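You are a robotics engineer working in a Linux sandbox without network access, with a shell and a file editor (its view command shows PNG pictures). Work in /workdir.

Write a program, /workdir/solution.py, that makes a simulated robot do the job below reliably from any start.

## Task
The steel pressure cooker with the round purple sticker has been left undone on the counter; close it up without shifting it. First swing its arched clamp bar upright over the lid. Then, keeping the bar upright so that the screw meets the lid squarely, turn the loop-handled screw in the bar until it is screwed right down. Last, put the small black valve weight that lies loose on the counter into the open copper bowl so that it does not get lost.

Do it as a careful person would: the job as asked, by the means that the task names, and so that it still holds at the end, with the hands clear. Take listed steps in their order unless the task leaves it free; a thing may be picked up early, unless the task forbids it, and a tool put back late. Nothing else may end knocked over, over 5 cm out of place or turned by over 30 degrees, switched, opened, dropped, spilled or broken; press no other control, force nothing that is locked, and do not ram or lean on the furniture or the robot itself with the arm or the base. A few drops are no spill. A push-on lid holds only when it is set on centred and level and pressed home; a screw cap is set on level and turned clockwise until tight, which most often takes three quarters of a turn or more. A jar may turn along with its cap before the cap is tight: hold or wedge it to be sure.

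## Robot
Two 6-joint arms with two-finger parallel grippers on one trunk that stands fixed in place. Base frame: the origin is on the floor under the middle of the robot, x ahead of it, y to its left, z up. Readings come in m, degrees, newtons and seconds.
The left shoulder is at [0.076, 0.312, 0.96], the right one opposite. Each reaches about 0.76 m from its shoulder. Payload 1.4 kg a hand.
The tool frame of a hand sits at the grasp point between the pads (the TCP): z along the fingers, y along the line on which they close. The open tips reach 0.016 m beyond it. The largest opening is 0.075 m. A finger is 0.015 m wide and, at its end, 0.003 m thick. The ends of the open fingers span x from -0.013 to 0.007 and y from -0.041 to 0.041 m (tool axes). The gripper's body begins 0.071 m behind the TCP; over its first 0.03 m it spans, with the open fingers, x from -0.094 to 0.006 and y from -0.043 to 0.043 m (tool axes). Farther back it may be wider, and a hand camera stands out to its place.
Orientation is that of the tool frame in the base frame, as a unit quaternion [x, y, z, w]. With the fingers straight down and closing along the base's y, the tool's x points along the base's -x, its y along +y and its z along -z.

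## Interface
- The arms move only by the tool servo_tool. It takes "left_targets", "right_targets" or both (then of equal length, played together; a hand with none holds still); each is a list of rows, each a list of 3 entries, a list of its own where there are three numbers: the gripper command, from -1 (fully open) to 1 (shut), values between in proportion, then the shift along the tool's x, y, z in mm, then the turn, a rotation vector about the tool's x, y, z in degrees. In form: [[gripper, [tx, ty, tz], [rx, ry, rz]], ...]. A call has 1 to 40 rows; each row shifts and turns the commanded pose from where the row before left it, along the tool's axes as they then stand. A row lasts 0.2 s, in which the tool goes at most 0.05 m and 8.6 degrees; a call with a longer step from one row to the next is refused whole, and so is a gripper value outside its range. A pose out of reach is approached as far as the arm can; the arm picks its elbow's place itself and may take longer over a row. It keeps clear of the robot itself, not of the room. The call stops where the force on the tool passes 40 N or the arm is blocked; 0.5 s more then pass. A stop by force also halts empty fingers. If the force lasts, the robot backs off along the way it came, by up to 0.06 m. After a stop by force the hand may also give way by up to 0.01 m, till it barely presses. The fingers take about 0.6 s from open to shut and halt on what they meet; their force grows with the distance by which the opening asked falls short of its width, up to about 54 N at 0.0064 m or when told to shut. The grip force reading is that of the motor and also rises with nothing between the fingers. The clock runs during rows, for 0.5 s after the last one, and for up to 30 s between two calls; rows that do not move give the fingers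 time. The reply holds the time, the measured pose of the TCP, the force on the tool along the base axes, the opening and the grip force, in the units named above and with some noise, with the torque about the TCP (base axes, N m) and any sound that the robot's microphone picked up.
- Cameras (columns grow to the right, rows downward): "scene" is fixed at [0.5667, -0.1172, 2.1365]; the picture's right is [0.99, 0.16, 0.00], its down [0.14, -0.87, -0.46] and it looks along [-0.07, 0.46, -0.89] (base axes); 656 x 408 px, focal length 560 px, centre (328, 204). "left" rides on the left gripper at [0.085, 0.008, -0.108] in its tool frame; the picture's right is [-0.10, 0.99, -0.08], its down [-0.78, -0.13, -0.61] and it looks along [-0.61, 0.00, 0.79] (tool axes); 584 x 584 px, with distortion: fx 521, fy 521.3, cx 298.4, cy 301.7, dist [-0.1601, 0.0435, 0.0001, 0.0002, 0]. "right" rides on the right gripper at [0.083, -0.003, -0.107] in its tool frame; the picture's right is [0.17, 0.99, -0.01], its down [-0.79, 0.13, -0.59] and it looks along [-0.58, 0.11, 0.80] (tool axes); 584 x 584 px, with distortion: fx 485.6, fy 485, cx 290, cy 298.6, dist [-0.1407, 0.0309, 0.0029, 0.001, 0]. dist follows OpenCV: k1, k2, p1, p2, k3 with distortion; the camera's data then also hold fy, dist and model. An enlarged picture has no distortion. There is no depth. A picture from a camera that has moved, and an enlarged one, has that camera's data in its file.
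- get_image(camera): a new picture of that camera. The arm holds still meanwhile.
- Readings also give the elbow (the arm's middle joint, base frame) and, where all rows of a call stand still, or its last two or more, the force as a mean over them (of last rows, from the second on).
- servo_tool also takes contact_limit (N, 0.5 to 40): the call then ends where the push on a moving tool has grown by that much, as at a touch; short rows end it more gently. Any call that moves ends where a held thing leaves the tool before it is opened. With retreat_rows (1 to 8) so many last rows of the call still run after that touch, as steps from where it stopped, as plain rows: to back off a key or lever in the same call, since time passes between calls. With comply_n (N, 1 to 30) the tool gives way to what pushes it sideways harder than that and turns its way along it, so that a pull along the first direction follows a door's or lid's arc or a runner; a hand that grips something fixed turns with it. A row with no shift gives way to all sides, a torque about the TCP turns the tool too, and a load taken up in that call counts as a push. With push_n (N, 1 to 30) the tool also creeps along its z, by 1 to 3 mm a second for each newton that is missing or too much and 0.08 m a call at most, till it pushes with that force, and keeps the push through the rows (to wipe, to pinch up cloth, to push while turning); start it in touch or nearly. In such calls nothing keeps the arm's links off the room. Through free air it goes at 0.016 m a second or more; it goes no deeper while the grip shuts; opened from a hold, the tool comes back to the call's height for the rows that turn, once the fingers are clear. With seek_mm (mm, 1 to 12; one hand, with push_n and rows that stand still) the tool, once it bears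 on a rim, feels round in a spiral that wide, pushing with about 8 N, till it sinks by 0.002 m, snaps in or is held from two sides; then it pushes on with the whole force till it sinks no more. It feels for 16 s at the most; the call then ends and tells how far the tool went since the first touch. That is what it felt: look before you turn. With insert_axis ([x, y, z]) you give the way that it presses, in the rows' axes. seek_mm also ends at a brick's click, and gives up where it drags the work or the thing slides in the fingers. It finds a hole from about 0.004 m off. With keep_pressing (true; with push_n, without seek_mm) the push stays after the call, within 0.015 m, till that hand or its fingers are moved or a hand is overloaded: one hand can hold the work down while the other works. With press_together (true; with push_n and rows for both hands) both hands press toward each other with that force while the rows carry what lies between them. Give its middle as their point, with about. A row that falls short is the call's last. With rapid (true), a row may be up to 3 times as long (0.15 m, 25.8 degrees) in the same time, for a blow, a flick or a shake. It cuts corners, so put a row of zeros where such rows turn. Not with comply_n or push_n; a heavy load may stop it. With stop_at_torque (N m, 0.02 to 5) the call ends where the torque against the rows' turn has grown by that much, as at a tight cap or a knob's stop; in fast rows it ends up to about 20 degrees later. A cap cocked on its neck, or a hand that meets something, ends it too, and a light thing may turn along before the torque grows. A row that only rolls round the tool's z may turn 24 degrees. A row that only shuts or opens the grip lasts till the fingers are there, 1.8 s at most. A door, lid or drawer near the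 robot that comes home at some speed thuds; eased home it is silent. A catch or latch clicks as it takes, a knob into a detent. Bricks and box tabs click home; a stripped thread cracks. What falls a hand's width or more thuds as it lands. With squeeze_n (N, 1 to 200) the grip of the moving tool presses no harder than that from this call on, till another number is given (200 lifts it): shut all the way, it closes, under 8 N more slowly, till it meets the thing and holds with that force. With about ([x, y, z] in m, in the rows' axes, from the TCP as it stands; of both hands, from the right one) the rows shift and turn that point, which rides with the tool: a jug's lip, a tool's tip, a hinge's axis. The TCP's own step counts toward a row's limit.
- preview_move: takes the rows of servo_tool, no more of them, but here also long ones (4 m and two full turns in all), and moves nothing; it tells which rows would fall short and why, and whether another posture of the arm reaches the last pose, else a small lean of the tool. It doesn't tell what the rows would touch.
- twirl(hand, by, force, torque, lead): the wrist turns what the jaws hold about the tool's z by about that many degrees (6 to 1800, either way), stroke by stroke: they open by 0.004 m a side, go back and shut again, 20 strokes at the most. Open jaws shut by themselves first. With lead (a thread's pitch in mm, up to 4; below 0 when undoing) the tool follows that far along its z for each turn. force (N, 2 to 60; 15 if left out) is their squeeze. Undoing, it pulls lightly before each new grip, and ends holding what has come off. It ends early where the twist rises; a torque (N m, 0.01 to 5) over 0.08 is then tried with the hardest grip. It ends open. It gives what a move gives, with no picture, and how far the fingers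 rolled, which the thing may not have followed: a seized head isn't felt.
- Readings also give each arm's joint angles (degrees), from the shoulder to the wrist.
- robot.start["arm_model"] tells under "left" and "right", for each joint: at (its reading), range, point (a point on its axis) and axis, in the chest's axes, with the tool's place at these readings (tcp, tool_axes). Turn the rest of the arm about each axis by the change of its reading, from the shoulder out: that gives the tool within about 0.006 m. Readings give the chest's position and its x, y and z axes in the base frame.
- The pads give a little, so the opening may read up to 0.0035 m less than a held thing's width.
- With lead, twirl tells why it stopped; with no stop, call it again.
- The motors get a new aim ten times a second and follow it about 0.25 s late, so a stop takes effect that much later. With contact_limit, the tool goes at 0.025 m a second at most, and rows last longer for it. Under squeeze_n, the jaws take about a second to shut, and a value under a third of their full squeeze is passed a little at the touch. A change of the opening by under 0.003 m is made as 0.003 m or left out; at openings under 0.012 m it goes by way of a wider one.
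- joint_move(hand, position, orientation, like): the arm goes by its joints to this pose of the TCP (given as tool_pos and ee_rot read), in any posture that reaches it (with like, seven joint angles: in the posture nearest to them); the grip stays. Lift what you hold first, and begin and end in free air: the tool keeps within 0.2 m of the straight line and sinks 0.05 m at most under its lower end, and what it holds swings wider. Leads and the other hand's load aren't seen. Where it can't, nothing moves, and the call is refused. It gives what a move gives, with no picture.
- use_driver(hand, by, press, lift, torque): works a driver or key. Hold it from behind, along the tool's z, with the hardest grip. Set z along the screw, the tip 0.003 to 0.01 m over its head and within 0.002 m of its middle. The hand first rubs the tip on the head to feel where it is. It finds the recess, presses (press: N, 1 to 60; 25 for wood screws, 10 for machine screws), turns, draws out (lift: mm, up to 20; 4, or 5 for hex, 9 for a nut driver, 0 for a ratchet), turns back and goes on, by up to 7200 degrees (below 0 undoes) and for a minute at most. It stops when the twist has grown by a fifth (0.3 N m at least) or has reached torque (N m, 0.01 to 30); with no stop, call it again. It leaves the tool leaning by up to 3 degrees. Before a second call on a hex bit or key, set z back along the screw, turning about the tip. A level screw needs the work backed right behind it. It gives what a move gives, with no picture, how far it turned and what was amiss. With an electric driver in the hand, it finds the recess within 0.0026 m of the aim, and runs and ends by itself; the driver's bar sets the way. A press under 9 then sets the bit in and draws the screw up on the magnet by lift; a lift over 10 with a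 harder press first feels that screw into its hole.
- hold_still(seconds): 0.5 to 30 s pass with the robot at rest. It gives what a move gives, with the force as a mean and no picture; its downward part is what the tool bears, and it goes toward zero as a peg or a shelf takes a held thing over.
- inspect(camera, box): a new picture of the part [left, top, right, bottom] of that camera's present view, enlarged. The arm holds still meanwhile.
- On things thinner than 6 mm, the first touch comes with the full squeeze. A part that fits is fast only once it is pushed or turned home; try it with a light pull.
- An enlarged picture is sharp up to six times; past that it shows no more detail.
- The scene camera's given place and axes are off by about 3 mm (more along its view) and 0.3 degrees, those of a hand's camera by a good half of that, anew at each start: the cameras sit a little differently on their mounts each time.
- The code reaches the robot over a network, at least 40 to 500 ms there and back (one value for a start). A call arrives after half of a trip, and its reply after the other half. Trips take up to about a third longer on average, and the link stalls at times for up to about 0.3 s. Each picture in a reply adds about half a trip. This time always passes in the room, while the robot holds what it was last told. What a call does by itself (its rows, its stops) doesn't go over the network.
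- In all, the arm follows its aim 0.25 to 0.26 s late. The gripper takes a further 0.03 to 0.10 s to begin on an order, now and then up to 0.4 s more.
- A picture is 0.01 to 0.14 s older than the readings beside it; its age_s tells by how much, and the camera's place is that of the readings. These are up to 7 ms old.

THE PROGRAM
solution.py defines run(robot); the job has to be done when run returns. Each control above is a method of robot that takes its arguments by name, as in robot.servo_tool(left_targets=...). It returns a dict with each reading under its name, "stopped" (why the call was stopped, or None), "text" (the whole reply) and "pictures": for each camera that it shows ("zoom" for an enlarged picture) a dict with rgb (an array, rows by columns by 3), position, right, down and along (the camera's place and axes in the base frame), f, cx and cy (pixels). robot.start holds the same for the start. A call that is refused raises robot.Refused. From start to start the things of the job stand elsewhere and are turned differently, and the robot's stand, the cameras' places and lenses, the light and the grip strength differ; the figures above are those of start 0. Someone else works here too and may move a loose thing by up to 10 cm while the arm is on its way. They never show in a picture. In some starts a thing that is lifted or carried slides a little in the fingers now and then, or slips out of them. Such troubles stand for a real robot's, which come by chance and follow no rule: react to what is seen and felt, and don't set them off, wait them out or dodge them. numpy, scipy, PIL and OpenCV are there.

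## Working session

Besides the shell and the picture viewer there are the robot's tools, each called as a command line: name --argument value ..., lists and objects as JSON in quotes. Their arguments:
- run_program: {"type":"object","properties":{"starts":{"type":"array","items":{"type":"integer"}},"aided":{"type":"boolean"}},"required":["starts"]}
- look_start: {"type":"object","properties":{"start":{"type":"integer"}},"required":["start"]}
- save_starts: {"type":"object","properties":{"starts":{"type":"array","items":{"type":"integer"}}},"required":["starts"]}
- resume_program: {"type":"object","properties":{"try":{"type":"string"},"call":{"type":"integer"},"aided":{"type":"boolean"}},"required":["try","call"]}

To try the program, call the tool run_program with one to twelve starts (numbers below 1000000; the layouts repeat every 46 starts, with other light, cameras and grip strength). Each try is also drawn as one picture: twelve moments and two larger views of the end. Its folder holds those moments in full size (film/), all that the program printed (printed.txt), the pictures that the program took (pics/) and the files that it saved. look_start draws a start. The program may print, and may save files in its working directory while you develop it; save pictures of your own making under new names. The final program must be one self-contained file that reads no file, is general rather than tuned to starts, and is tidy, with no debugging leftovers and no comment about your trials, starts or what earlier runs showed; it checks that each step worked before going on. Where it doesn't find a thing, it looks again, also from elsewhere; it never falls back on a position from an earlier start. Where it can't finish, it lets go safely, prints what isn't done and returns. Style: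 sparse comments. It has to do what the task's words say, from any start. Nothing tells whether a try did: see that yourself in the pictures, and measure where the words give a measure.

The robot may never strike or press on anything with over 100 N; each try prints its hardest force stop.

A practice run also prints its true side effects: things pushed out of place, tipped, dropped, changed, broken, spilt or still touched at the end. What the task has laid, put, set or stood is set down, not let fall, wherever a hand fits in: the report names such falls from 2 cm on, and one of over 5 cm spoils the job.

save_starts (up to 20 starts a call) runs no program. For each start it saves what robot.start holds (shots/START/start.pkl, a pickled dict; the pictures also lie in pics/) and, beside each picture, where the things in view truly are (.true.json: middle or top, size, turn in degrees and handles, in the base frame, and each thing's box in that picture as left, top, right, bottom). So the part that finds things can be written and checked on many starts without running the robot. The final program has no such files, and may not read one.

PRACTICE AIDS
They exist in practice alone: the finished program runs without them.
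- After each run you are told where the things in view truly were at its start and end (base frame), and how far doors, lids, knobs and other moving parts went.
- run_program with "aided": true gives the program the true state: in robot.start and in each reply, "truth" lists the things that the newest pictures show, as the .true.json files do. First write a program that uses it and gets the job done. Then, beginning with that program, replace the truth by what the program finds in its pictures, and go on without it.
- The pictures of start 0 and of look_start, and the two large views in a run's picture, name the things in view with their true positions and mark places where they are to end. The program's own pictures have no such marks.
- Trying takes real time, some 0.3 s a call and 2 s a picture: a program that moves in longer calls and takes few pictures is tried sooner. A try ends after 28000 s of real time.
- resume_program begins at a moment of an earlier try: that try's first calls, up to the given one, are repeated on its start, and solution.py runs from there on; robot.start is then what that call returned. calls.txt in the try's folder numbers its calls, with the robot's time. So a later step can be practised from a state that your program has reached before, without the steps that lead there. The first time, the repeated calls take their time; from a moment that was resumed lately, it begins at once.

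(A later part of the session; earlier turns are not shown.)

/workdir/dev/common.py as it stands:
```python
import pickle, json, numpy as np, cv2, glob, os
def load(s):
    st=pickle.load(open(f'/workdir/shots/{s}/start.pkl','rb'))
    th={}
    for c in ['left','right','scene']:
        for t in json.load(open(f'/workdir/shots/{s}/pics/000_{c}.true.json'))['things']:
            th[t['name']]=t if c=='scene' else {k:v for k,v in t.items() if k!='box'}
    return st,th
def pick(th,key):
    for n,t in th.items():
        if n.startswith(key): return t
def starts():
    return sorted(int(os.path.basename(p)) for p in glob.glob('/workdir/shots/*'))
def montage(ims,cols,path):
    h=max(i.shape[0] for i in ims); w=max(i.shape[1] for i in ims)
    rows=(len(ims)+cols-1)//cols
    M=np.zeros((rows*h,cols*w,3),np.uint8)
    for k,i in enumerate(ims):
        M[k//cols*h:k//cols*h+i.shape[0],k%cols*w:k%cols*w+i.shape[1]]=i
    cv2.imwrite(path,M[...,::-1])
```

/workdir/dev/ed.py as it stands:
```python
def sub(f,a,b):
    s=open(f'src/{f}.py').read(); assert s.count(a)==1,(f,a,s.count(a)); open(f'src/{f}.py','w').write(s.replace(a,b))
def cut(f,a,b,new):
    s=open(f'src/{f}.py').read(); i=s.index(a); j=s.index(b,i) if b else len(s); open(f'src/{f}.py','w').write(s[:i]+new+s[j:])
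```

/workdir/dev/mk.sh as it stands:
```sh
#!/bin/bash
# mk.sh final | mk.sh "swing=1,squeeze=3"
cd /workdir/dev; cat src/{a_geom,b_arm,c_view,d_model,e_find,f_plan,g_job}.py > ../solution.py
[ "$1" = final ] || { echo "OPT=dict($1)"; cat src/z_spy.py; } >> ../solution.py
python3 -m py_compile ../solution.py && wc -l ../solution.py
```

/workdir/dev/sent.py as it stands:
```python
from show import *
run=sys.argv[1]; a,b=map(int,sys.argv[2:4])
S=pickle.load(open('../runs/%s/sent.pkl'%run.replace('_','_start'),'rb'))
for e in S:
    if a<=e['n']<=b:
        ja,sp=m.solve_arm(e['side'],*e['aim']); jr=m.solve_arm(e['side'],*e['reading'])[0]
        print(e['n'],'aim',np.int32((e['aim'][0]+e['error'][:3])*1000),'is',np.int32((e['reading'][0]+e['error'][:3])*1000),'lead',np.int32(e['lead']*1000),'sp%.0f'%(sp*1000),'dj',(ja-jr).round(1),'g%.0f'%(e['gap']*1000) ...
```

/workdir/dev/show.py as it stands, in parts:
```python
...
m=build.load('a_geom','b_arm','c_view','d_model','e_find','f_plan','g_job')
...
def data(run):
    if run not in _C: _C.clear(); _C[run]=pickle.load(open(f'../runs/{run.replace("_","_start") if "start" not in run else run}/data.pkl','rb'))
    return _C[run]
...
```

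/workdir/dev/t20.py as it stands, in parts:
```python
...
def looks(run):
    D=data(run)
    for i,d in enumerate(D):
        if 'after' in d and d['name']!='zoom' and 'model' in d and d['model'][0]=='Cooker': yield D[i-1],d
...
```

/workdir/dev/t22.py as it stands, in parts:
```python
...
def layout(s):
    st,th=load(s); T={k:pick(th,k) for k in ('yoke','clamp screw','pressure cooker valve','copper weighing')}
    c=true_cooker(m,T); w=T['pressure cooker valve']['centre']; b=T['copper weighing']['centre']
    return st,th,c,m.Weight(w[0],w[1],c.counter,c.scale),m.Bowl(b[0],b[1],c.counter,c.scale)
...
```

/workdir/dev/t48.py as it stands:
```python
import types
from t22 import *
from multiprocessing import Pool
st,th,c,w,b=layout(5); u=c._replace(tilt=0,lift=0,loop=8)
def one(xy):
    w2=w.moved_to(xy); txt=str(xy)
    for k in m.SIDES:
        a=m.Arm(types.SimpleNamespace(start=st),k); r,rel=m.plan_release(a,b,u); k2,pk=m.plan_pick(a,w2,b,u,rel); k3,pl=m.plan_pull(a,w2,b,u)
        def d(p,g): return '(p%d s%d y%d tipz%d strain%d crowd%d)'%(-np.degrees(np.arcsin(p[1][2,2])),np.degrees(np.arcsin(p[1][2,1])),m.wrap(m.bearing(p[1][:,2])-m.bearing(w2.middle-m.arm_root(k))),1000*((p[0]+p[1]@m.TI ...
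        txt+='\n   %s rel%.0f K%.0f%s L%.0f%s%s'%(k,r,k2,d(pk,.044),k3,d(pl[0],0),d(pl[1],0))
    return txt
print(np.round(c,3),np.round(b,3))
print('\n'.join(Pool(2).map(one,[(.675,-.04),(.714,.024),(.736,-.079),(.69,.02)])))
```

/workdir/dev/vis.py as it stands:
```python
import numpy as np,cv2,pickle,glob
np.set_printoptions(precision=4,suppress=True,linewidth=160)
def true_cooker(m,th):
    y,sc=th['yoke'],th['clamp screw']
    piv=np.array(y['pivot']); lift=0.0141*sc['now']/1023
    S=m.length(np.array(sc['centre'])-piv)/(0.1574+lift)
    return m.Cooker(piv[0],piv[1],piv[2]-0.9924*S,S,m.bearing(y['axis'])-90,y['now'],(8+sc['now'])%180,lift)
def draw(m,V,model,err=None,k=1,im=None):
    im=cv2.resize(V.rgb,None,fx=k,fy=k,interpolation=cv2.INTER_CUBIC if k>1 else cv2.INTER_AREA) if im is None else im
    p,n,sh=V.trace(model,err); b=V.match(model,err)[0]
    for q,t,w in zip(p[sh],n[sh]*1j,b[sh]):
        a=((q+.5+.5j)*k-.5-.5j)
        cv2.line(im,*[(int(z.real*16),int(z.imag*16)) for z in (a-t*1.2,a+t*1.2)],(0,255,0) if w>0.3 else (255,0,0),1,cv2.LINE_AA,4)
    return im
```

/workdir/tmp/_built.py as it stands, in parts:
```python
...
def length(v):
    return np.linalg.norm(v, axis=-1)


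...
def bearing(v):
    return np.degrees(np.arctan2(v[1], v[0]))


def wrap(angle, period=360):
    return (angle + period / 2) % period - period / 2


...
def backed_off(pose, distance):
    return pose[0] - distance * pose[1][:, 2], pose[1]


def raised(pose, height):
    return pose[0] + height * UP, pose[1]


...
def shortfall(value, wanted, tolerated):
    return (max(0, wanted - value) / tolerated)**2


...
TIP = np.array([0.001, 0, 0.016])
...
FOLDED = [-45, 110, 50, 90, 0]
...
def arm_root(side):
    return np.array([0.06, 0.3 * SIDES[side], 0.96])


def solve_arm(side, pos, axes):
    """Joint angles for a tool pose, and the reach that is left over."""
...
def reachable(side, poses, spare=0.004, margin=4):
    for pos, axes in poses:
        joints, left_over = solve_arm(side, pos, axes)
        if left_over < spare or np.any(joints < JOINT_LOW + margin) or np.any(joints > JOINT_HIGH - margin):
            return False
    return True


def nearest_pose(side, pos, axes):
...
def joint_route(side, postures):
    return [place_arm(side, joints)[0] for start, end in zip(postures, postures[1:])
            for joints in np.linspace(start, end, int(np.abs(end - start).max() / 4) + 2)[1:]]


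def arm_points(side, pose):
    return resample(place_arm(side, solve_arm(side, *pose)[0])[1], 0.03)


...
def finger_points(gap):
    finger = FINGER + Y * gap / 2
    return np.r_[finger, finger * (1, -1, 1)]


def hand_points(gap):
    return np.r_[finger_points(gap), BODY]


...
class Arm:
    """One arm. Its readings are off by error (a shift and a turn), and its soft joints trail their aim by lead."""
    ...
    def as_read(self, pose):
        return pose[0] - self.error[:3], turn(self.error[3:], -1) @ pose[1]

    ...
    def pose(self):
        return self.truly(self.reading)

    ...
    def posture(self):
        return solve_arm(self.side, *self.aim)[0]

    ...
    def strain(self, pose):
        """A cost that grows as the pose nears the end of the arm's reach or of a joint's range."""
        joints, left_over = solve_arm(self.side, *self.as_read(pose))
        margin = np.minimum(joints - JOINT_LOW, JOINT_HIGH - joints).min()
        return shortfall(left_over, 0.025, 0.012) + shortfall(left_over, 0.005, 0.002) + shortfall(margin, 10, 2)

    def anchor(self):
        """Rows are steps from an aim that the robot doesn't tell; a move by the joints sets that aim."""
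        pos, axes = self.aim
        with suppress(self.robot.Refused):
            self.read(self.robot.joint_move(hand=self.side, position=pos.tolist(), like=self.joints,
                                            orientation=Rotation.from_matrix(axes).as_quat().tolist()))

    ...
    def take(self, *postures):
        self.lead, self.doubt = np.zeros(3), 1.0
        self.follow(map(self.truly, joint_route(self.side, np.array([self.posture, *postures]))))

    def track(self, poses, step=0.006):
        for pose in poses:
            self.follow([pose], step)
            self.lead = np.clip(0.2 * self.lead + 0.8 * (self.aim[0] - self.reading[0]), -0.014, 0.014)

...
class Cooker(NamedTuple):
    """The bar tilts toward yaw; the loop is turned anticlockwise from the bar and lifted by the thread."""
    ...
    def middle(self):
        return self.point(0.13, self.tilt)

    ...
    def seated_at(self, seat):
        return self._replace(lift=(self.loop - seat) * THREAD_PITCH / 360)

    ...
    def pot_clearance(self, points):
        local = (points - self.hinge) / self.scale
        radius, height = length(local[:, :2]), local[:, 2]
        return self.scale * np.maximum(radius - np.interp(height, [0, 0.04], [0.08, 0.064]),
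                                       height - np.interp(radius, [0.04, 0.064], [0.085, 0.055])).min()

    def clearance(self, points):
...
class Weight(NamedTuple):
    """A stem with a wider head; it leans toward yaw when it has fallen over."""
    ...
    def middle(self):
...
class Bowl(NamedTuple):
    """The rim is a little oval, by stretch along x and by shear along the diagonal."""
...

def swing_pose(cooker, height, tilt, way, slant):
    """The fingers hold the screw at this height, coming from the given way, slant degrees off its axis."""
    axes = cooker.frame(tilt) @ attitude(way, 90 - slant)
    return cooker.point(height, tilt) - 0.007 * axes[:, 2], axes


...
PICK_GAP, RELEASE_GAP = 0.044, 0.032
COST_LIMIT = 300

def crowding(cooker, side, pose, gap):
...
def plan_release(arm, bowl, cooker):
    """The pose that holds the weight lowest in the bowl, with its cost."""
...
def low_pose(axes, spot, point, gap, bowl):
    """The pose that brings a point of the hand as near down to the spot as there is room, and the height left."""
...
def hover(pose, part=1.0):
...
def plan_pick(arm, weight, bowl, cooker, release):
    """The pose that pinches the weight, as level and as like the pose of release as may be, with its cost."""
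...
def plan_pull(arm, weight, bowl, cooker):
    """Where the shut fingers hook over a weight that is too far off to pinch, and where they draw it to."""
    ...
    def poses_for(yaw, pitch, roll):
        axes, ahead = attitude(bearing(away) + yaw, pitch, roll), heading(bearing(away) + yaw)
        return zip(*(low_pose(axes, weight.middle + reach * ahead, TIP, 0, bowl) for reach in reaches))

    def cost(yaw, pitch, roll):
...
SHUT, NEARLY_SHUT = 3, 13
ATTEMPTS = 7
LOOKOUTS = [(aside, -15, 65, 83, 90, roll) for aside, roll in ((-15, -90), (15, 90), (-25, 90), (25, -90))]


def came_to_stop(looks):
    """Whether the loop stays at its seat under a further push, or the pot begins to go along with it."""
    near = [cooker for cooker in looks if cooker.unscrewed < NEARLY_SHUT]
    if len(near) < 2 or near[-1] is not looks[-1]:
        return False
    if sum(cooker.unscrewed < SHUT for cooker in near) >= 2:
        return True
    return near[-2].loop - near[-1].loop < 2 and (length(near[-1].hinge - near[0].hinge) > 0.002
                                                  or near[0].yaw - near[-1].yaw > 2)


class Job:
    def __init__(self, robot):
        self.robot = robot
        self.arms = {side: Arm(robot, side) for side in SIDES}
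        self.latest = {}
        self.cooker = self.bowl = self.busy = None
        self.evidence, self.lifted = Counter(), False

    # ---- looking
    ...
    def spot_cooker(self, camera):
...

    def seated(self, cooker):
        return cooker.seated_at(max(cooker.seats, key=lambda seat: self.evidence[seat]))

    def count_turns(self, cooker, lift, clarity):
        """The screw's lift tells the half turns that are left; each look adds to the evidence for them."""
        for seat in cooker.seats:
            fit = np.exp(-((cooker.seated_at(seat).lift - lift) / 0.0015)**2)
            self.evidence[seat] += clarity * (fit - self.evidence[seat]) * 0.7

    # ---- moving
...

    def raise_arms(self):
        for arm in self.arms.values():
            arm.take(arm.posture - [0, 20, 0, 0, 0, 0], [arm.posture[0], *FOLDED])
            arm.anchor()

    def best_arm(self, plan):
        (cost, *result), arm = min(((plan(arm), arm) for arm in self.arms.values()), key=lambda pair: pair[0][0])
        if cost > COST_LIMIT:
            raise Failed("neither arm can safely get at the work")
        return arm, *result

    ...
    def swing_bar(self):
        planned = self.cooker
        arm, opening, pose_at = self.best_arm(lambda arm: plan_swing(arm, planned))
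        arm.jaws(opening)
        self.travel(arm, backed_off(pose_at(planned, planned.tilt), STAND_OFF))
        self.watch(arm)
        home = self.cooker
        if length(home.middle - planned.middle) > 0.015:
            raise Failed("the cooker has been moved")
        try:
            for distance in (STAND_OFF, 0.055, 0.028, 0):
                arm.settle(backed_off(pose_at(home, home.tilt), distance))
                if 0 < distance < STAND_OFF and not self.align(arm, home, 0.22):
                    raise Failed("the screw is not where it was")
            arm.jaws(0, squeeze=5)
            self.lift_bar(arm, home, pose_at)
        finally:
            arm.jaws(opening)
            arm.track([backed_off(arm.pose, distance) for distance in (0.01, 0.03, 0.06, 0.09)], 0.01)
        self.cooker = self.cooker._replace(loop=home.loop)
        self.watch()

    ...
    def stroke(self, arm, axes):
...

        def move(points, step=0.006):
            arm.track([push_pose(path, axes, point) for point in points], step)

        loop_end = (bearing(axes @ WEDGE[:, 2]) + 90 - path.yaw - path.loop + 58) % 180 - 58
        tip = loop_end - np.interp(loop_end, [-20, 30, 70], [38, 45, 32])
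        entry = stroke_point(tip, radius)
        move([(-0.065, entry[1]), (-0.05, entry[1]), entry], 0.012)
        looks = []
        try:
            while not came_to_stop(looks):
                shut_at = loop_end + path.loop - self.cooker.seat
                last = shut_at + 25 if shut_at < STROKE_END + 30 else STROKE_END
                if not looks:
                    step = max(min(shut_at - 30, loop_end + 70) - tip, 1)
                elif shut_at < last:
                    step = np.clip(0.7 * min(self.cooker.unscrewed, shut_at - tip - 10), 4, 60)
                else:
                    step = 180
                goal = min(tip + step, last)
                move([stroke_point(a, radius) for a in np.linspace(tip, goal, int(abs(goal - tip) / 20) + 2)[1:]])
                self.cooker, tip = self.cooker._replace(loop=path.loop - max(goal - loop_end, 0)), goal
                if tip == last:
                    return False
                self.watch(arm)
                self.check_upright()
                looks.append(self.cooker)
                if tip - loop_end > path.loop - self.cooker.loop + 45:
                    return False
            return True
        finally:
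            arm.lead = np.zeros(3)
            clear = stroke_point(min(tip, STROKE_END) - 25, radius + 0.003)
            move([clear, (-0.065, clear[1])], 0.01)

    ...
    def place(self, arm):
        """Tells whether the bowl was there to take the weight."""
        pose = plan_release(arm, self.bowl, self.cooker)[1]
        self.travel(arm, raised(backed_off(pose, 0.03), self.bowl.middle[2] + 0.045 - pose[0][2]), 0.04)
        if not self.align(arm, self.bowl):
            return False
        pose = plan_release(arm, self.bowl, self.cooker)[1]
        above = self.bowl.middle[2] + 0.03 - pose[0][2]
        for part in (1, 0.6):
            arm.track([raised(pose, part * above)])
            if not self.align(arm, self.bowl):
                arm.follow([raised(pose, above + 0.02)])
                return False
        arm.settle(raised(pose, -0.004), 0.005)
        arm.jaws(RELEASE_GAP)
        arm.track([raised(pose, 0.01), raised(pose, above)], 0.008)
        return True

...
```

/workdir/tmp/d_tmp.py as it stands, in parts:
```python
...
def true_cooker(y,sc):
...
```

View /workdir/shots/31/pics/000_scene.png

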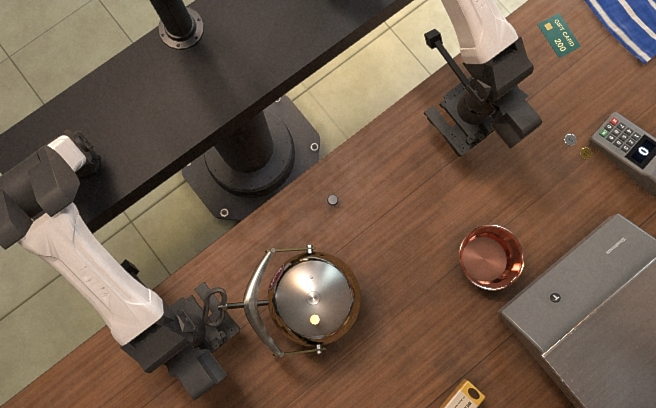

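```bash
cd /workdir/dev; export OMP_NUM_THREADS=1 OPENBLAS_NUM_THREADS=1; cat > e1.py <<'E'
from ed import *
cut('g_job','def came_to_stop','class Job','''def came_to_stop(looks, seats):
    """Whether the loop stays at its only likely seat under a further push, or the pot begins to go along with it."""
    near = [cooker for cooker in looks if cooker.loop - max(seats) < NEARLY_SHUT]
    if len(near) < 2 or near[-1] is not looks[-1]:
        return False
    if len(seats) == 1 and sum(cooker.loop - max(seats) < SHUT for cooker in near) >= 2:
        return True
    return near[-2].loop - near[-1].loop < 2 and (length(near[-1].hinge - near[0].hinge) > 0.002
                                                  or near[0].yaw - near[-1].yaw > 2)


''')
cut('g_job','    def seated(self','    def count_turns','''    def seated(self, cooker):
        return cooker.seated_at(max(cooker.seats, key=lambda seat: self.evidence[seat]))

    def likely_seats(self, earlier=()):
        best = round(self.cooker.seat)
        ahead = [seat for seat in self.cooker.seats if seat < self.cooker.loop + 6]
        return {best} | {seat for seat in ahead if seat in earlier or self.evidence[seat] > self.evidence[best] / 2 - 0.1}

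''')
cut('g_job','    def raise_arms','    def best_arm','''    def raise_arms(self):
        cooker = self.spot_cooker("scene")
        for arm in self.arms.values():
            arm.take(*plan_rise(arm, cooker))
            arm.anchor()

''')
sub('g_job','''        looks = []
        try:
            while not came_to_stop(looks):
                shut_at = loop_end + path.loop - self.cooker.seat
''','''        looks, seats = [], self.likely_seats()
        try:
            while not came_to_stop(looks, seats):
                shut_at = loop_end + path.loop - max(seats)
''')
sub('g_job','min(self.cooker.unscrewed, shut_at - tip - 10)','min(self.cooker.loop - max(seats), shut_at - tip - 10)')
sub('g_job','''                looks.append(self.cooker)
''','''                looks, seats = [*looks, self.cooker], self.likely_seats(seats)
''')
sub('g_job','''                    return False
            return True
        finally:''','''                    return False
            self.evidence = Counter({max(seats): 1})
            return True
        finally:''')
sub('g_job','''            arm.track([backed_off(arm.pose, distance) for distance in (0.01, 0.03, 0.06, 0.09)], 0.01)
''','''            arm.track([raised(backed_off(arm.pose, distance), height) for distance, height in RETREAT], 0.01)
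''')
sub('g_job','ATTEMPTS = 7\n','ATTEMPTS = 7\nRETREAT = (0.01, 0), (0.03, 0.003), (0.06, 0.02), (0.09, 0.03)\n')
sub('g_job','raised(backed_off(pose, 0.03), self.bowl.middle[2] + 0.045','raised(backed_off(pose, 0.06), self.bowl.middle[2] + 0.045')
sub('f_plan','def swing_pose(','''def plan_rise(arm, cooker):
    """Postures that fold the arm up, first swinging aside where the hand would brush the cooker."""
    def postures(aside):
        first = arm.posture + [aside, 0, 0, 0, 0, 0]
        return np.array([first, first - [0, 20, 0, 0, 0, 0], [first[0], *FOLDED]])

    def cost(aside):
        hands = (pos + hand_points(arm.gap) @ axes.T
                 for pos, axes in joint_route(arm.side, [arm.posture, *postures(aside)]))
        return sum(shortfall(cooker.clearance(hand), 0.03, 0.01) for hand in hands)

    return postures(min((0, 7, -7), key=cost) if cooker else 0)


def swing_pose(''')
E
python3 e1.py; ./mk.sh "attempts=5"; cat > t55.py <<'E'
from show import *
import types
from t22 import layout
for s in (1,3,20,28,31):
    st,th,c,w,b=layout(s); txt=''
    for k in m.SIDES:
        a=m.Arm(types.SimpleNamespace(start=st),k); P=m.plan_rise(a,c)
        route=[a.pose]+m.joint_route(k,np.array([a.posture,*P]))
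        cl=[c.clearance(p+m.hand_points(.075)@R.T) for p,R in route]
        if min(cl)<.06: print(s,k,round(P[0][0]-a.posture[0]),np.round(np.array(cl[:10])*1000),'tip over counter %.3f'%(a.pose[0][2]-.016-c.counter))
E
python3 t55.py; head -12 show.py
```

```text
1560 ../solution.py
1 left 0 [ 55.  55.  56.  55.  58.  65.  76.  91. 110. 116.] tip over counter -0.015
3 right 0 [ 35.  35.  36.  37.  46.  63.  84. 106. 120. 128.] tip over counter 0.034
20 left 0 [19. 19. 36. 43. 46. 54. 66. 81. 86. 92.] tip over counter 0.053
28 left 0 [69. 69. 58. 50. 46. 47. 47. 49. 51. 58.] tip over counter -0.047
31 right -7 [-2.  3. 29. 30. 23. 21. 26. 32. 38. 45.] tip over counter 0.004
# show.py run:call[:x] ... draws the saved pictures with the model held at that time
import build,sys
from vis import *
from common import montage
m=build.load('a_geom','b_arm','c_view','d_model','e_find','f_plan','g_job')
def reading(d,k): return np.array(d['reading'][k+'_tool_pos']),m.Rotation.from_quat(d['reading'][k+'_ee_rot']).as_matrix()
def view(d):
    k=d.get('camera') or d['name']; hand=k in m.SIDES
    V=m.View.of(d['cam'])
    if hand:
        V.ride_on(reading(d,k)[0],d['arms'][k][0] if d['arms'] else m.NO_ERROR)
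        for part in m.hand_parts((lambda p,R,e:(p+e[:3],m.turn(e[3:],1)@R))(*reading(d,k),d['arms'][k][0]),d['reading'][k+'_finger_gap'])[:3]: V.hide(part)
```

```bash
cd /workdir/dev; export OMP_NUM_THREADS=1 OPENBLAS_NUM_THREADS=1; python3 - <<'E'
from ed import *
sub('f_plan','''        first = arm.posture + [aside, 0, 0, 0, 0, 0]
        return np.array([first, first - [0, 20, 0, 0, 0, 0], [first[0], *FOLDED]])''','''        first, second = (arm.posture + [aside, -up, 0, 0, 0, 0] for up in (2, 20))
        return np.array([first, second, [second[0], *FOLDED]])''')
E
python3 t55.py; python3 t48.py; grep -h "plan_fetch\|pull \|pick \|spot_weight\|place " ../runs/*_start{5,51,97}/log.txt | tail -40 | cut -c1-150; ls -d ../runs/*_start{5,51,97}
```

```text
1 left 0 [ 55.  54.  55.  57.  63.  75.  91. 110. 116. 117.] tip over counter -0.015
3 right 0 [ 35.  35.  36.  43.  59.  82. 106. 120. 128. 138.] tip over counter 0.034
20 left 0 [19. 29. 43. 44. 53. 65. 81. 86. 92. 99.] tip over counter 0.053
28 left 0 [69. 62. 52. 47. 47. 47. 49. 51. 58. 71.] tip over counter -0.047
31 right -7 [-2.  4. 30. 26. 21. 25. 31. 38. 45. 52.] tip over counter 0.004
[   0.593   -0.123   -0.01     0.924 -194.452   70.     131.1      0.014] [0.621 0.11  0.822 0.924 0.    0.   ]
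(0.675, -0.04)
   left rel0 K97(p36 s-18 y-17 tipz11 strain50 crowd31) L64(p35 s-39 y-1 tipz8 strain6 crowd33)(p35 s-39 y-1 tipz13 strain0 crowd0)
   right rel7 K1115(p31 s-43 y-43 tipz16 strain220 crowd414) L714(p29 s-38 y-45 tipz13 strain274 crowd399)(p29 s-38 y-45 tipz13 strain47 crowd27)
(0.714, 0.024)
   left rel0 K57(p37 s-5 y6 tipz11 strain43 crowd0) L240(p39 s50 y10 tipz14 strain65 crowd111)(p39 s50 y10 tipz14 strain0 crowd203)
   right rel7 K372(p36 s11 y-19 tipz12 strain324 crowd26) L372(p30 s58 y-35 tipz9 strain23 crowd329)(p30 s58 y-35 tipz8 strain41 crowd314)
(0.736, -0.079)
   left rel0 K1226(p30 s-34 y-14 tipz15 strain1063 crowd46) L2059(p36 s23 y-19 tipz9 strain1768 crowd229)(p36 s23 y-19 tipz14 strain0 crowd613)
   right rel7 K2152(p35 s19 y46 tipz14 strain1510 crowd550) L8623(p27 s61 y20 tipz8 strain19 crowd8590)(p27 s61 y20 tipz8 strain0 crowd8591)
(0.69, 0.02)
   left rel0 K3(p39 s5 y5 tipz6 strain2 crowd0) L440(p43 s45 y1 tipz8 strain4 crowd401)(p43 s45 y1 tipz13 strain0 crowd406)
   right rel7 K130(p36 s0 y-21 tipz12 strain102 crowd6) L308(p36 s-6 y-14 tipz13 strain192 crowd7)(p36 s-6 y-14 tipz13 strain0 crowd263)
 spot_weight 431  sup 0.29 true [0.675, -0.04, 0.831] 0 
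 spot_weight 438  sup 0.29 true [0.675, -0.04, 0.831] 0 
 spot_weight 441  sup 0.62 [0.675, -0.046, 0.828, 0.92, 0.002, 0.0] true [0.675, -0.04, 0.831] 0 
 plan_fetch 442  left 195 
 plan_fetch 442  right 921 
  pick 450  left [19, 60, 57, 10, 63, 19] gap 44.0 FAILED the weight is not where it was
 spot_weight 456  sup 0.82 [0.714, 0.02, 0.828, 0.92, -0.033, 0.0] true [0.714, 0.024, 0.831] 0 
 plan_fetch 456  left 115 
 plan_fetch 456  right 307 
  pick 471  left [22, 80, 22, 22, 93, 21] gap 0.1 FAILED the weight is not between the fingers
 spot_weight 211  sup 0.42 true [0.675, -0.04, 0.831] 0 
 spot_weight 218  sup 0.29 true [0.675, -0.04, 0.831] 0 
 spot_weight 221  sup 0.64 [0.672, -0.044, 0.83, 0.922, 0.0, 0.0] true [0.675, -0.04, 0.831] 0 
 plan_fetch 222  left 204 
 plan_fetch 222  right 755 
  pick 229  left [21, 62, 53, 15, 68, 18] gap 44.0 FAILED the weight is not where it was
 spot_weight 235  sup 0.84 [0.673, 0.022, 0.83, 0.922, -0.029, 0.0] true [0.674, 0.027, 0.831] 0 
 plan_fetch 235  left 23 
 plan_fetch 235  right 38 
  pick 254  left [27, 63, 51, 20, 118, 48] gap 17.4 
  place 268  left [17, 56, 50, 43, 89, -2] gap 32.2 True
 spot_weight 208  sup 0.82 [0.668, -0.048, 0.827, 0.919, -0.059, 0.0] true [0.675, -0.04, 0.831] 0 
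 plan_fetch 208  left 237 
 plan_fetch 208  right 750 
 pull 227  left [25, 54, 63, 12, 84, 51] gap 0.0 
 spot_weight 233  sup 0.74 [0.651, -0.065, 0.827, 0.919, -0.046, 0.0] true [0.658, -0.057, 0.831] 0 
 plan_fetch 233  left 550 
 plan_fetch 233  right 1456 
 spot_weight 237  sup 0.74 [0.651, -0.065, 0.827, 0.919, -0.046, 0.0] true [0.658, -0.057, 0.831] 0 
 plan_fetch 237  left 553 
 plan_fetch 237  right 1453 
 spot_weight 241  sup 0.74 [0.651, -0.065, 0.827, 0.919, -0.049, 0.0] true [0.658, -0.057, 0.831] 0 
 plan_fetch 241  left 550 
 plan_fetch 241  right 1455 
 spot_weight 245  sup 0.74 [0.651, -0.065, 0.827, 0.919, -0.047, 0.0] true [0.658, -0.057, 0.831] 0 
 plan_fetch 245  left 513 
 plan_fetch 245  right 1454 
 spot_weight 249  sup 0.74 [0.651, -0.065, 0.827, 0.919, -0.043, 0.0] true [0.658, -0.057, 0.831] 0 
 plan_fetch 249  left 549 
 plan_fetch 249  right 1454 
../runs/017_start5
../runs/018_start51
../runs/019_start51
../runs/020_start51
../runs/021_start51
../runs/021_start97
```

View /workdir/shots/5/pics/000_scene.png

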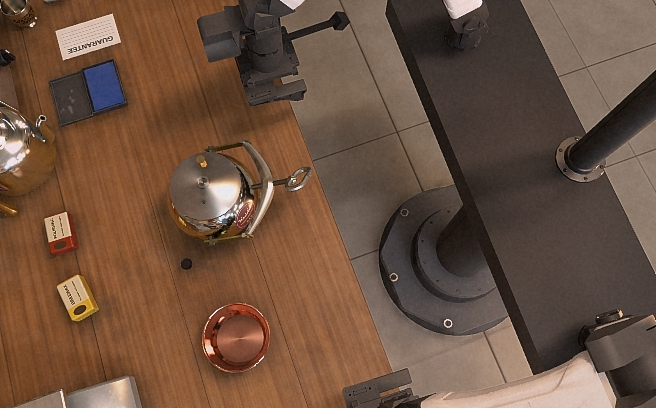

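```bash
cd /workdir/dev; export OMP_NUM_THREADS=1 OPENBLAS_NUM_THREADS=1; cat > t56.py <<'E'
import types
from t22 import *
from multiprocessing import Pool
st,th,c,w,b=layout(5); D={d['n']:d for d in data('021_97')}
def one(n):
    d=D[n]; u=m.Cooker(*d['cooker']); b=m.Bowl(*d['bowl']); w2=m.Weight(*d['model'][1]); k='left'
    a=m.Arm(types.SimpleNamespace(start=st),k); a.error=d['arms'][k][0]
    tc=true_cooker(m,d['truth'])
    txt='%s true %s\n w %s err %s'%(np.round(u,3),np.round(tc,3),np.round(w2,3),np.round(a.error,3))
    r,rel=m.plan_release(a,b,u); k2,pk=m.plan_pick(a,w2,b,u,rel); k3,pl=m.plan_pull(a,w2,b,u)
    def dd(p,g):
        parts=dict(f=m.finger_points(g),palm=m.PALM,bar=m.BARREL,cam=m.CAMERA)
        cl={n:round(1000*u.clearance(p[0]+q@p[1].T)) for n,q in parts.items()}; cl['pot']=round(1000*u.pot_clearance(p[0]+m.hand_points(g)@p[1].T)); cl['arm']=round(1000*(u.clearance(m.arm_points(k,p))-.035))
        return '(p%d s%d y%d tipz%d spare%d strain%d crowd%d %s)'%(-np.degrees(np.arcsin(p[1][2,2])),np.degrees(np.arcsin(p[1][2,1])),m.wrap(m.bearing(p[1][:,2])-m.bearing(w2.middle-m.arm_root(k))),1000*((p[0]+p[1]@m.TIP)[2]-u.counter),1000*m.solve_arm(k,*a.as_read(p))[1],a.strain(p),m.crowding(u,k,p,g),cl)
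    return txt+'\n  K%.0f%s\n   hover %s\n  L%.0f%s'%(k2,dd(pk,.044),dd(m.hover(pk),.044),k3,dd(pl[0],0))
print('\n'.join(Pool(2).map(one,[208,233])))
E
python3 t56.py; sed -n '/spot_weight 208/,/spot_weight 233/p' ../runs/021_start97/log.txt | cut -c1-140; python3 sent.py 021_97 208 230; grep -h " pull " ../runs/*/log.txt -A3 | grep "pull\|spot_weight" | cut -c1-140; grep -l " pull " ../runs/*/log.txt
```

```text
[   0.589   -0.129    0.       0.919  163.738    0.375 -892.251   -0.   ] true [   0.595   -0.122   -0.007    0.921 -196.26     0.       8.      -0.   ]
 w [ 0.668 -0.048  0.827  0.919 -0.059  0.   ] err [-0.014 -0.006  0.014 -0.156 -2.534  1.52 ]
  K251(p34 s-25 y-16 tipz12 spare-18 strain146 crowd77 {'f': 4, 'palm': 8, 'bar': 57, 'cam': 73, 'pot': 5, 'arm': 75})
   hover (p34 s-25 y-16 tipz57 spare23 strain0 crowd7 {'f': 17, 'palm': 52, 'bar': 114, 'cam': 125, 'pot': 26, 'arm': 130})
  L237(p36 s-40 y0 tipz8 spare-14 strain104 crowd49 {'f': 8, 'palm': -1, 'bar': 44, 'cam': 7, 'pot': 6, 'arm': 58})
[   0.589   -0.129    0.       0.919  163.738    0.375 -892.251   -0.   ] true [   0.595   -0.122   -0.007    0.921 -196.26     0.       8.      -0.   ]
 w [ 0.651 -0.065  0.827  0.919 -0.046  0.   ] err [ 0.001 -0.     0.006  0.148 -2.66   1.522]
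  K758(p39 s-50 y-24 tipz16 spare-21 strain184 crowd33 {'f': 7, 'palm': 12, 'bar': 73, 'cam': 28, 'pot': 7, 'arm': 96})
   hover (p39 s-50 y-24 tipz65 spare10 strain1 crowd17 {'f': 11, 'palm': 48, 'bar': 122, 'cam': 86, 'pot': 20, 'arm': 140})
  L550(p40 s-45 y-5 tipz8 spare-10 strain72 crowd427 {'f': -2, 'palm': -3, 'bar': 37, 'cam': -2, 'pot': -2, 'arm': 56})
 spot_weight 208  sup 0.82 [0.668, -0.048, 0.827, 0.919, -0.059, 0.0] true [0.675, -0.04, 0.831] 0 
 plan_fetch 208  left 237 
 plan_fetch 208  right 750 
  travel 210  left [24, 58, 52, 19, 83, 49] gap 0.0 
  align 211  err [-11, -10, 13] [-3, -26, 14] sup 0.81 Weight 
  align 214  err [-10, -8, 12] [-2, -26, 15] sup 0.81 Weight 
  align 219  err [1, 0, 6] [1, -27, 15] sup 0.82 Weight 
 pull 227  left [25, 54, 63, 12, 84, 51] gap 0.0 
 travel 228  left [24, -45, 110, 49, 89, 0] gap 0.0 
 spot_bowl 231  sup 0.66 [0.613, 0.102, 0.827, 0.919, -0.005, -0.004] 
 spot_weight 233  sup 0.74 [0.651, -0.065, 0.827, 0.919, -0.046, 0.0] true [0.658, -0.057, 0.831] 0 
209 aim [ 241  174 1176] is [ 242  173 1175] lead [0 0 0] sp171 dj [-0.3  0.1 -0.6  0.7 -0.2 -0.2] g0
210 aim [629 -24 916] is [625 -23 919] lead [0 0 0] sp26 dj [-0.1  1.2 -1.6  0.2 -0.1  0.4] g0
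212 aim [651 -37 893] is [650 -38 900] lead [0 0 0] sp9 dj [-0.1  1.2 -1.4  0.7  0.1  0.1] g0
213 aim [652 -36 888] is [651 -37 893] lead [ 0  1 -5] sp10 dj [-0.1  0.9 -0.7 -0.1 -0.1  0.1] g0
215 aim [662 -43 868] is [662 -46 874] lead [ 1  0 -5] sp1 dj [-0.2  0.6  0.  -0.2 -0.1  0.3] g0
216 aim [662 -43 868] is [662 -46 874] lead [ 0  2 -5] sp1 dj [-0.3  0.6  0.  -0.3 -0.1  0.2] g0
217 aim [663 -42 867] is [662 -44 873] lead [ 0  2 -6] sp1 dj [-0.2  0.6  0.  -0.3 -0.1  0.2] g0
218 aim [663 -43 867] is [662 -44 874] lead [ 0  2 -6] sp1 dj [-0.2  0.6  0.  -0.3 -0.1  0.2] g0
220 aim [671 -47 838] is [680 -43 849] lead [ 0  1 -6] sp1 dj [ 0.6  0.9 -0.9  2.1 -0.   0.2] g0
221 aim [667 -53 835] is [675 -51 846] lead [-6 -3 -9] sp2 dj [ 0.5 -0.   1.1  0.9  0.2  0.2] g0
222 aim [656 -47 835] is [663 -43 836] lead [ -7  -2 -10] sp15 dj [ 0.6 -0.6  0.6  1.2 -0.  -0. ] g0
223 aim [646 -42 845] is [648 -38 836] lead [-7 -4 -2] sp25 dj [ 0.4 -1.2  0.7  0.1 -0.1  0. ] g0
224 aim [639 -36 855] is [639 -33 844] lead [-3 -3  6] sp33 dj [ 0.2 -1.1  0.5 -0.5 -0.2 -0.1] g0
225 aim [632 -29 859] is [631 -27 849] lead [ 0 -3 10] sp42 dj [ 0.1 -1.1  0.4 -0.4 -0.1 -0.3] g0
226 aim [623 -22 861] is [621 -22 851] lead [ 0 -1 10] sp53 dj [-0.1 -1.1  0.4 -0.4 -0.1 -0.3] g0
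227 aim [624 -20 901] is [621 -20 886] lead [ 1  0 10] sp46 dj [-0.1 -1.  -0.9  0.8 -0.1 -0.4] g0
228 aim [ 268  202 1169] is [ 271  203 1172] lead [0 0 0] sp171 dj [ 1.1 -0.   0.1  0.7  1.  -0.1] g0
 pull 244  left [7, 41, 82, -2, 57, -108] gap 0.0 
 pull 248  left [6, 52, 79, -12, 77, 58] gap 0.0 
 pull 230  left [34, 40, 75, 5, 93, -90] gap 0.0 
 pull 228  left [15, 39, 88, -10, 69, -100] gap 0.0 
 pull 224  left [-23, 45, 66, 2, 69, 58] gap 0.0 
 pull 285  left [8, 40, 82, -3, 96, 90] gap 0.0 
 spot_weight 291  sup 0.84 [0.682, 0.191, 0.952, 1.057, -0.056, 0.0] true [0.685, 0.191, 0.955] 0 
 pull 274  left [10, 50, 86, -15, 70, -101] gap 0.0 
 pull 265  left [5, 45, 83, 0, 73, -96] gap 0.0 
 pull 227  left [25, 54, 63, 12, 84, 51] gap 0.0 
 spot_weight 233  sup 0.74 [0.651, -0.065, 0.827, 0.919, -0.046, 0.0] true [0.658, -0.057, 0.831] 0 
../runs/018_start19/log.txt
../runs/018_start2/log.txt
../runs/018_start22/log.txt
../runs/018_start23/log.txt
../runs/018_start42/log.txt
../runs/019_start13/log.txt
../runs/019_start21/log.txt
../runs/021_start29/log.txt
../runs/021_start97/log.txt
```

```bash
cd /workdir/dev; export OMP_NUM_THREADS=1 OPENBLAS_NUM_THREADS=1; python3 show.py 021_97:211,214,219; sed -n 150,214p src/c_view.py
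```

```text
def refine(model, spread, views, error=NO_ERROR, error_spread=NO_ERROR, likely_error=NO_ERROR):
    """Draw a model's outline onto the edges; the spreads tell how freely each number may change."""
    first, spread = np.r_[model, likely_error], np.r_[spread, error_spread]
    steps = np.diag(spread)[spread > 0]
    change = (np.r_[model, error] - first)[spread > 0] / spread[spread > 0]

    def split(values):
        return type(model)(*values[:-6]), values[-6:]

    for width in (3, 2.5, 2, 2, 1.5, 1.5, 1, 1):
        values = first + change @ steps
        normal, pull = np.eye(len(steps)), -change
        for view in views:
            pixels, normals, shown = view.trace(*split(values))
            gaps, trust = view.nearby_edges(pixels, normals, width)
            slopes = np.array([((view.trace(*split(values + 0.01 * step))[0] - pixels) * normals.conj()).real * 100
                               for step in steps])
            weighted = slopes * trust * shown / (3 * width)**2
            normal, pull = normal + weighted @ slopes.T, pull + weighted @ gaps
        change = change + np.linalg.solve(normal, pull)
    return split(first + change @ steps)


def support(model, view, error=None):
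    backed, shown = view.match(model, error)
    return backed.sum() / max(shown.sum(), 0.3 * len(shown))


def best_fit(models, spread, view, reach, keep=3):
    """The best of these guesses, each slid over the fixed camera's picture."""
    field, ranked = view.directions(1.5), []
    for model in models:
        score, shift = view.best_shift(field, model, None, reach)
        middle = model.middle
        x, y, _ = view.on_level(view.project(middle) + shift, middle[2]) - middle
        ranked.append((score, model._replace(x=model.x + x, y=model.y + y)))
    fits = [refine(model, spread, [view])[0] for _, model in sorted(ranked)[-keep:]]
    return max(fits, key=lambda model: support(model, view))


def hand_error(model, view, likely, spread, nearer=()):
    """How far the hand's readings are off, from where its camera sees a thing whose place is known."""
    field, ray = view.directions(1.5), model.middle - view.eye
    depth = ray @ view.axes[:, 2]

    def shifted(error, pixels):
        return error - np.r_[view.axes @ [pixels.real, pixels.imag, 0] * depth / view.focal, 0, 0, 0]

    def slid(error, around, reach):
        error = shifted(error, view.project(model.middle, around) - view.project(model.middle, error))
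        score, pixels = view.best_shift(field, model, error, reach)
        return score, tuple(shifted(error, pixels))

    def fitted(error, around):
        return refine(model, np.zeros(len(model)), [view], error, spread, around)[1]

    def merit(error):
        return support(model, view, error) - 0.002 * length((error - likely) / spread)**2

    reach = int(view.focal * np.hypot(3.5 * spread[0] / max(depth, 0.1), 2.5 * np.radians(spread[3])))
    ranked = sorted(slid(likely + draw * spread, likely, reach) for draw in np.random.default_rng(0).normal(size=(60, 6)))
    best = max((fitted(error, likely) for _, error in [(0, likely), *ranked[-8:]]), key=merit)
    others = [slid(best + np.r_[distance * unit(ray), 0, 0, 0], best, 6)[1] for distance in nearer]
    return max([best, *map(fitted, others, others)], key=merit)
```

View /workdir/tmp/a.png

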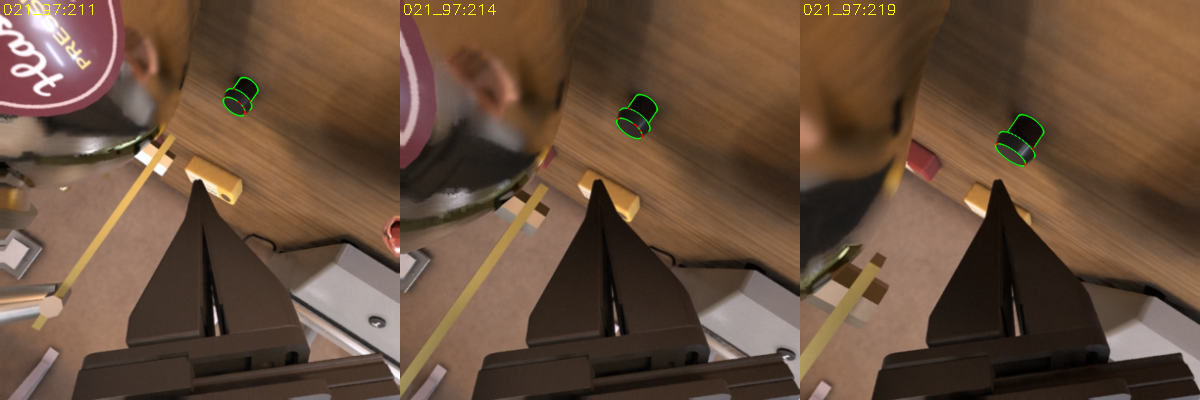

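```bash
cd /workdir/dev; export OMP_NUM_THREADS=1 OPENBLAS_NUM_THREADS=1; python3 - <<'E'
from ed import *
sub('f_plan','''        return zip(*(low_pose(axes, weight.middle + reach * ahead, TIP, 0, bowl) for reach in reaches))
''','''        flank = TIP - [0.006, 0.007 * axes[2, 1], 0]
        return zip(*(low_pose(axes, weight.middle + reach * ahead, flank, 0, bowl) for reach in reaches))
''')
sub('f_plan','COST_LIMIT = 300','COST_LIMIT = 700')
E
python3 t56.py | grep -v hover; ./mk.sh "attempts=5"
```

```text
[   0.589   -0.129    0.       0.919  163.738    0.375 -892.251   -0.   ] true [   0.595   -0.122   -0.007    0.921 -196.26     0.       8.      -0.   ]
 w [ 0.668 -0.048  0.827  0.919 -0.059  0.   ] err [-0.014 -0.006  0.014 -0.156 -2.534  1.52 ]
  K251(p34 s-25 y-16 tipz12 spare-18 strain146 crowd77 {'f': 4, 'palm': 8, 'bar': 57, 'cam': 73, 'pot': 5, 'arm': 75})
  L379(p38 s-41 y-4 tipz9 spare-22 strain200 crowd96 {'f': 6, 'palm': -3, 'bar': 41, 'cam': 4, 'pot': 4, 'arm': 58})
[   0.589   -0.129    0.       0.919  163.738    0.375 -892.251   -0.   ] true [   0.595   -0.122   -0.007    0.921 -196.26     0.       8.      -0.   ]
 w [ 0.651 -0.065  0.827  0.919 -0.046  0.   ] err [ 0.001 -0.     0.006  0.148 -2.66   1.522]
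  K758(p39 s-50 y-24 tipz16 spare-21 strain184 crowd33 {'f': 7, 'palm': 12, 'bar': 73, 'cam': 28, 'pot': 7, 'arm': 96})
  L1046(p43 s-45 y-11 tipz11 spare-25 strain255 crowd748 {'f': -3, 'palm': -2, 'bar': 33, 'cam': -5, 'pot': -5, 'arm': 62})
1561 ../solution.py
```

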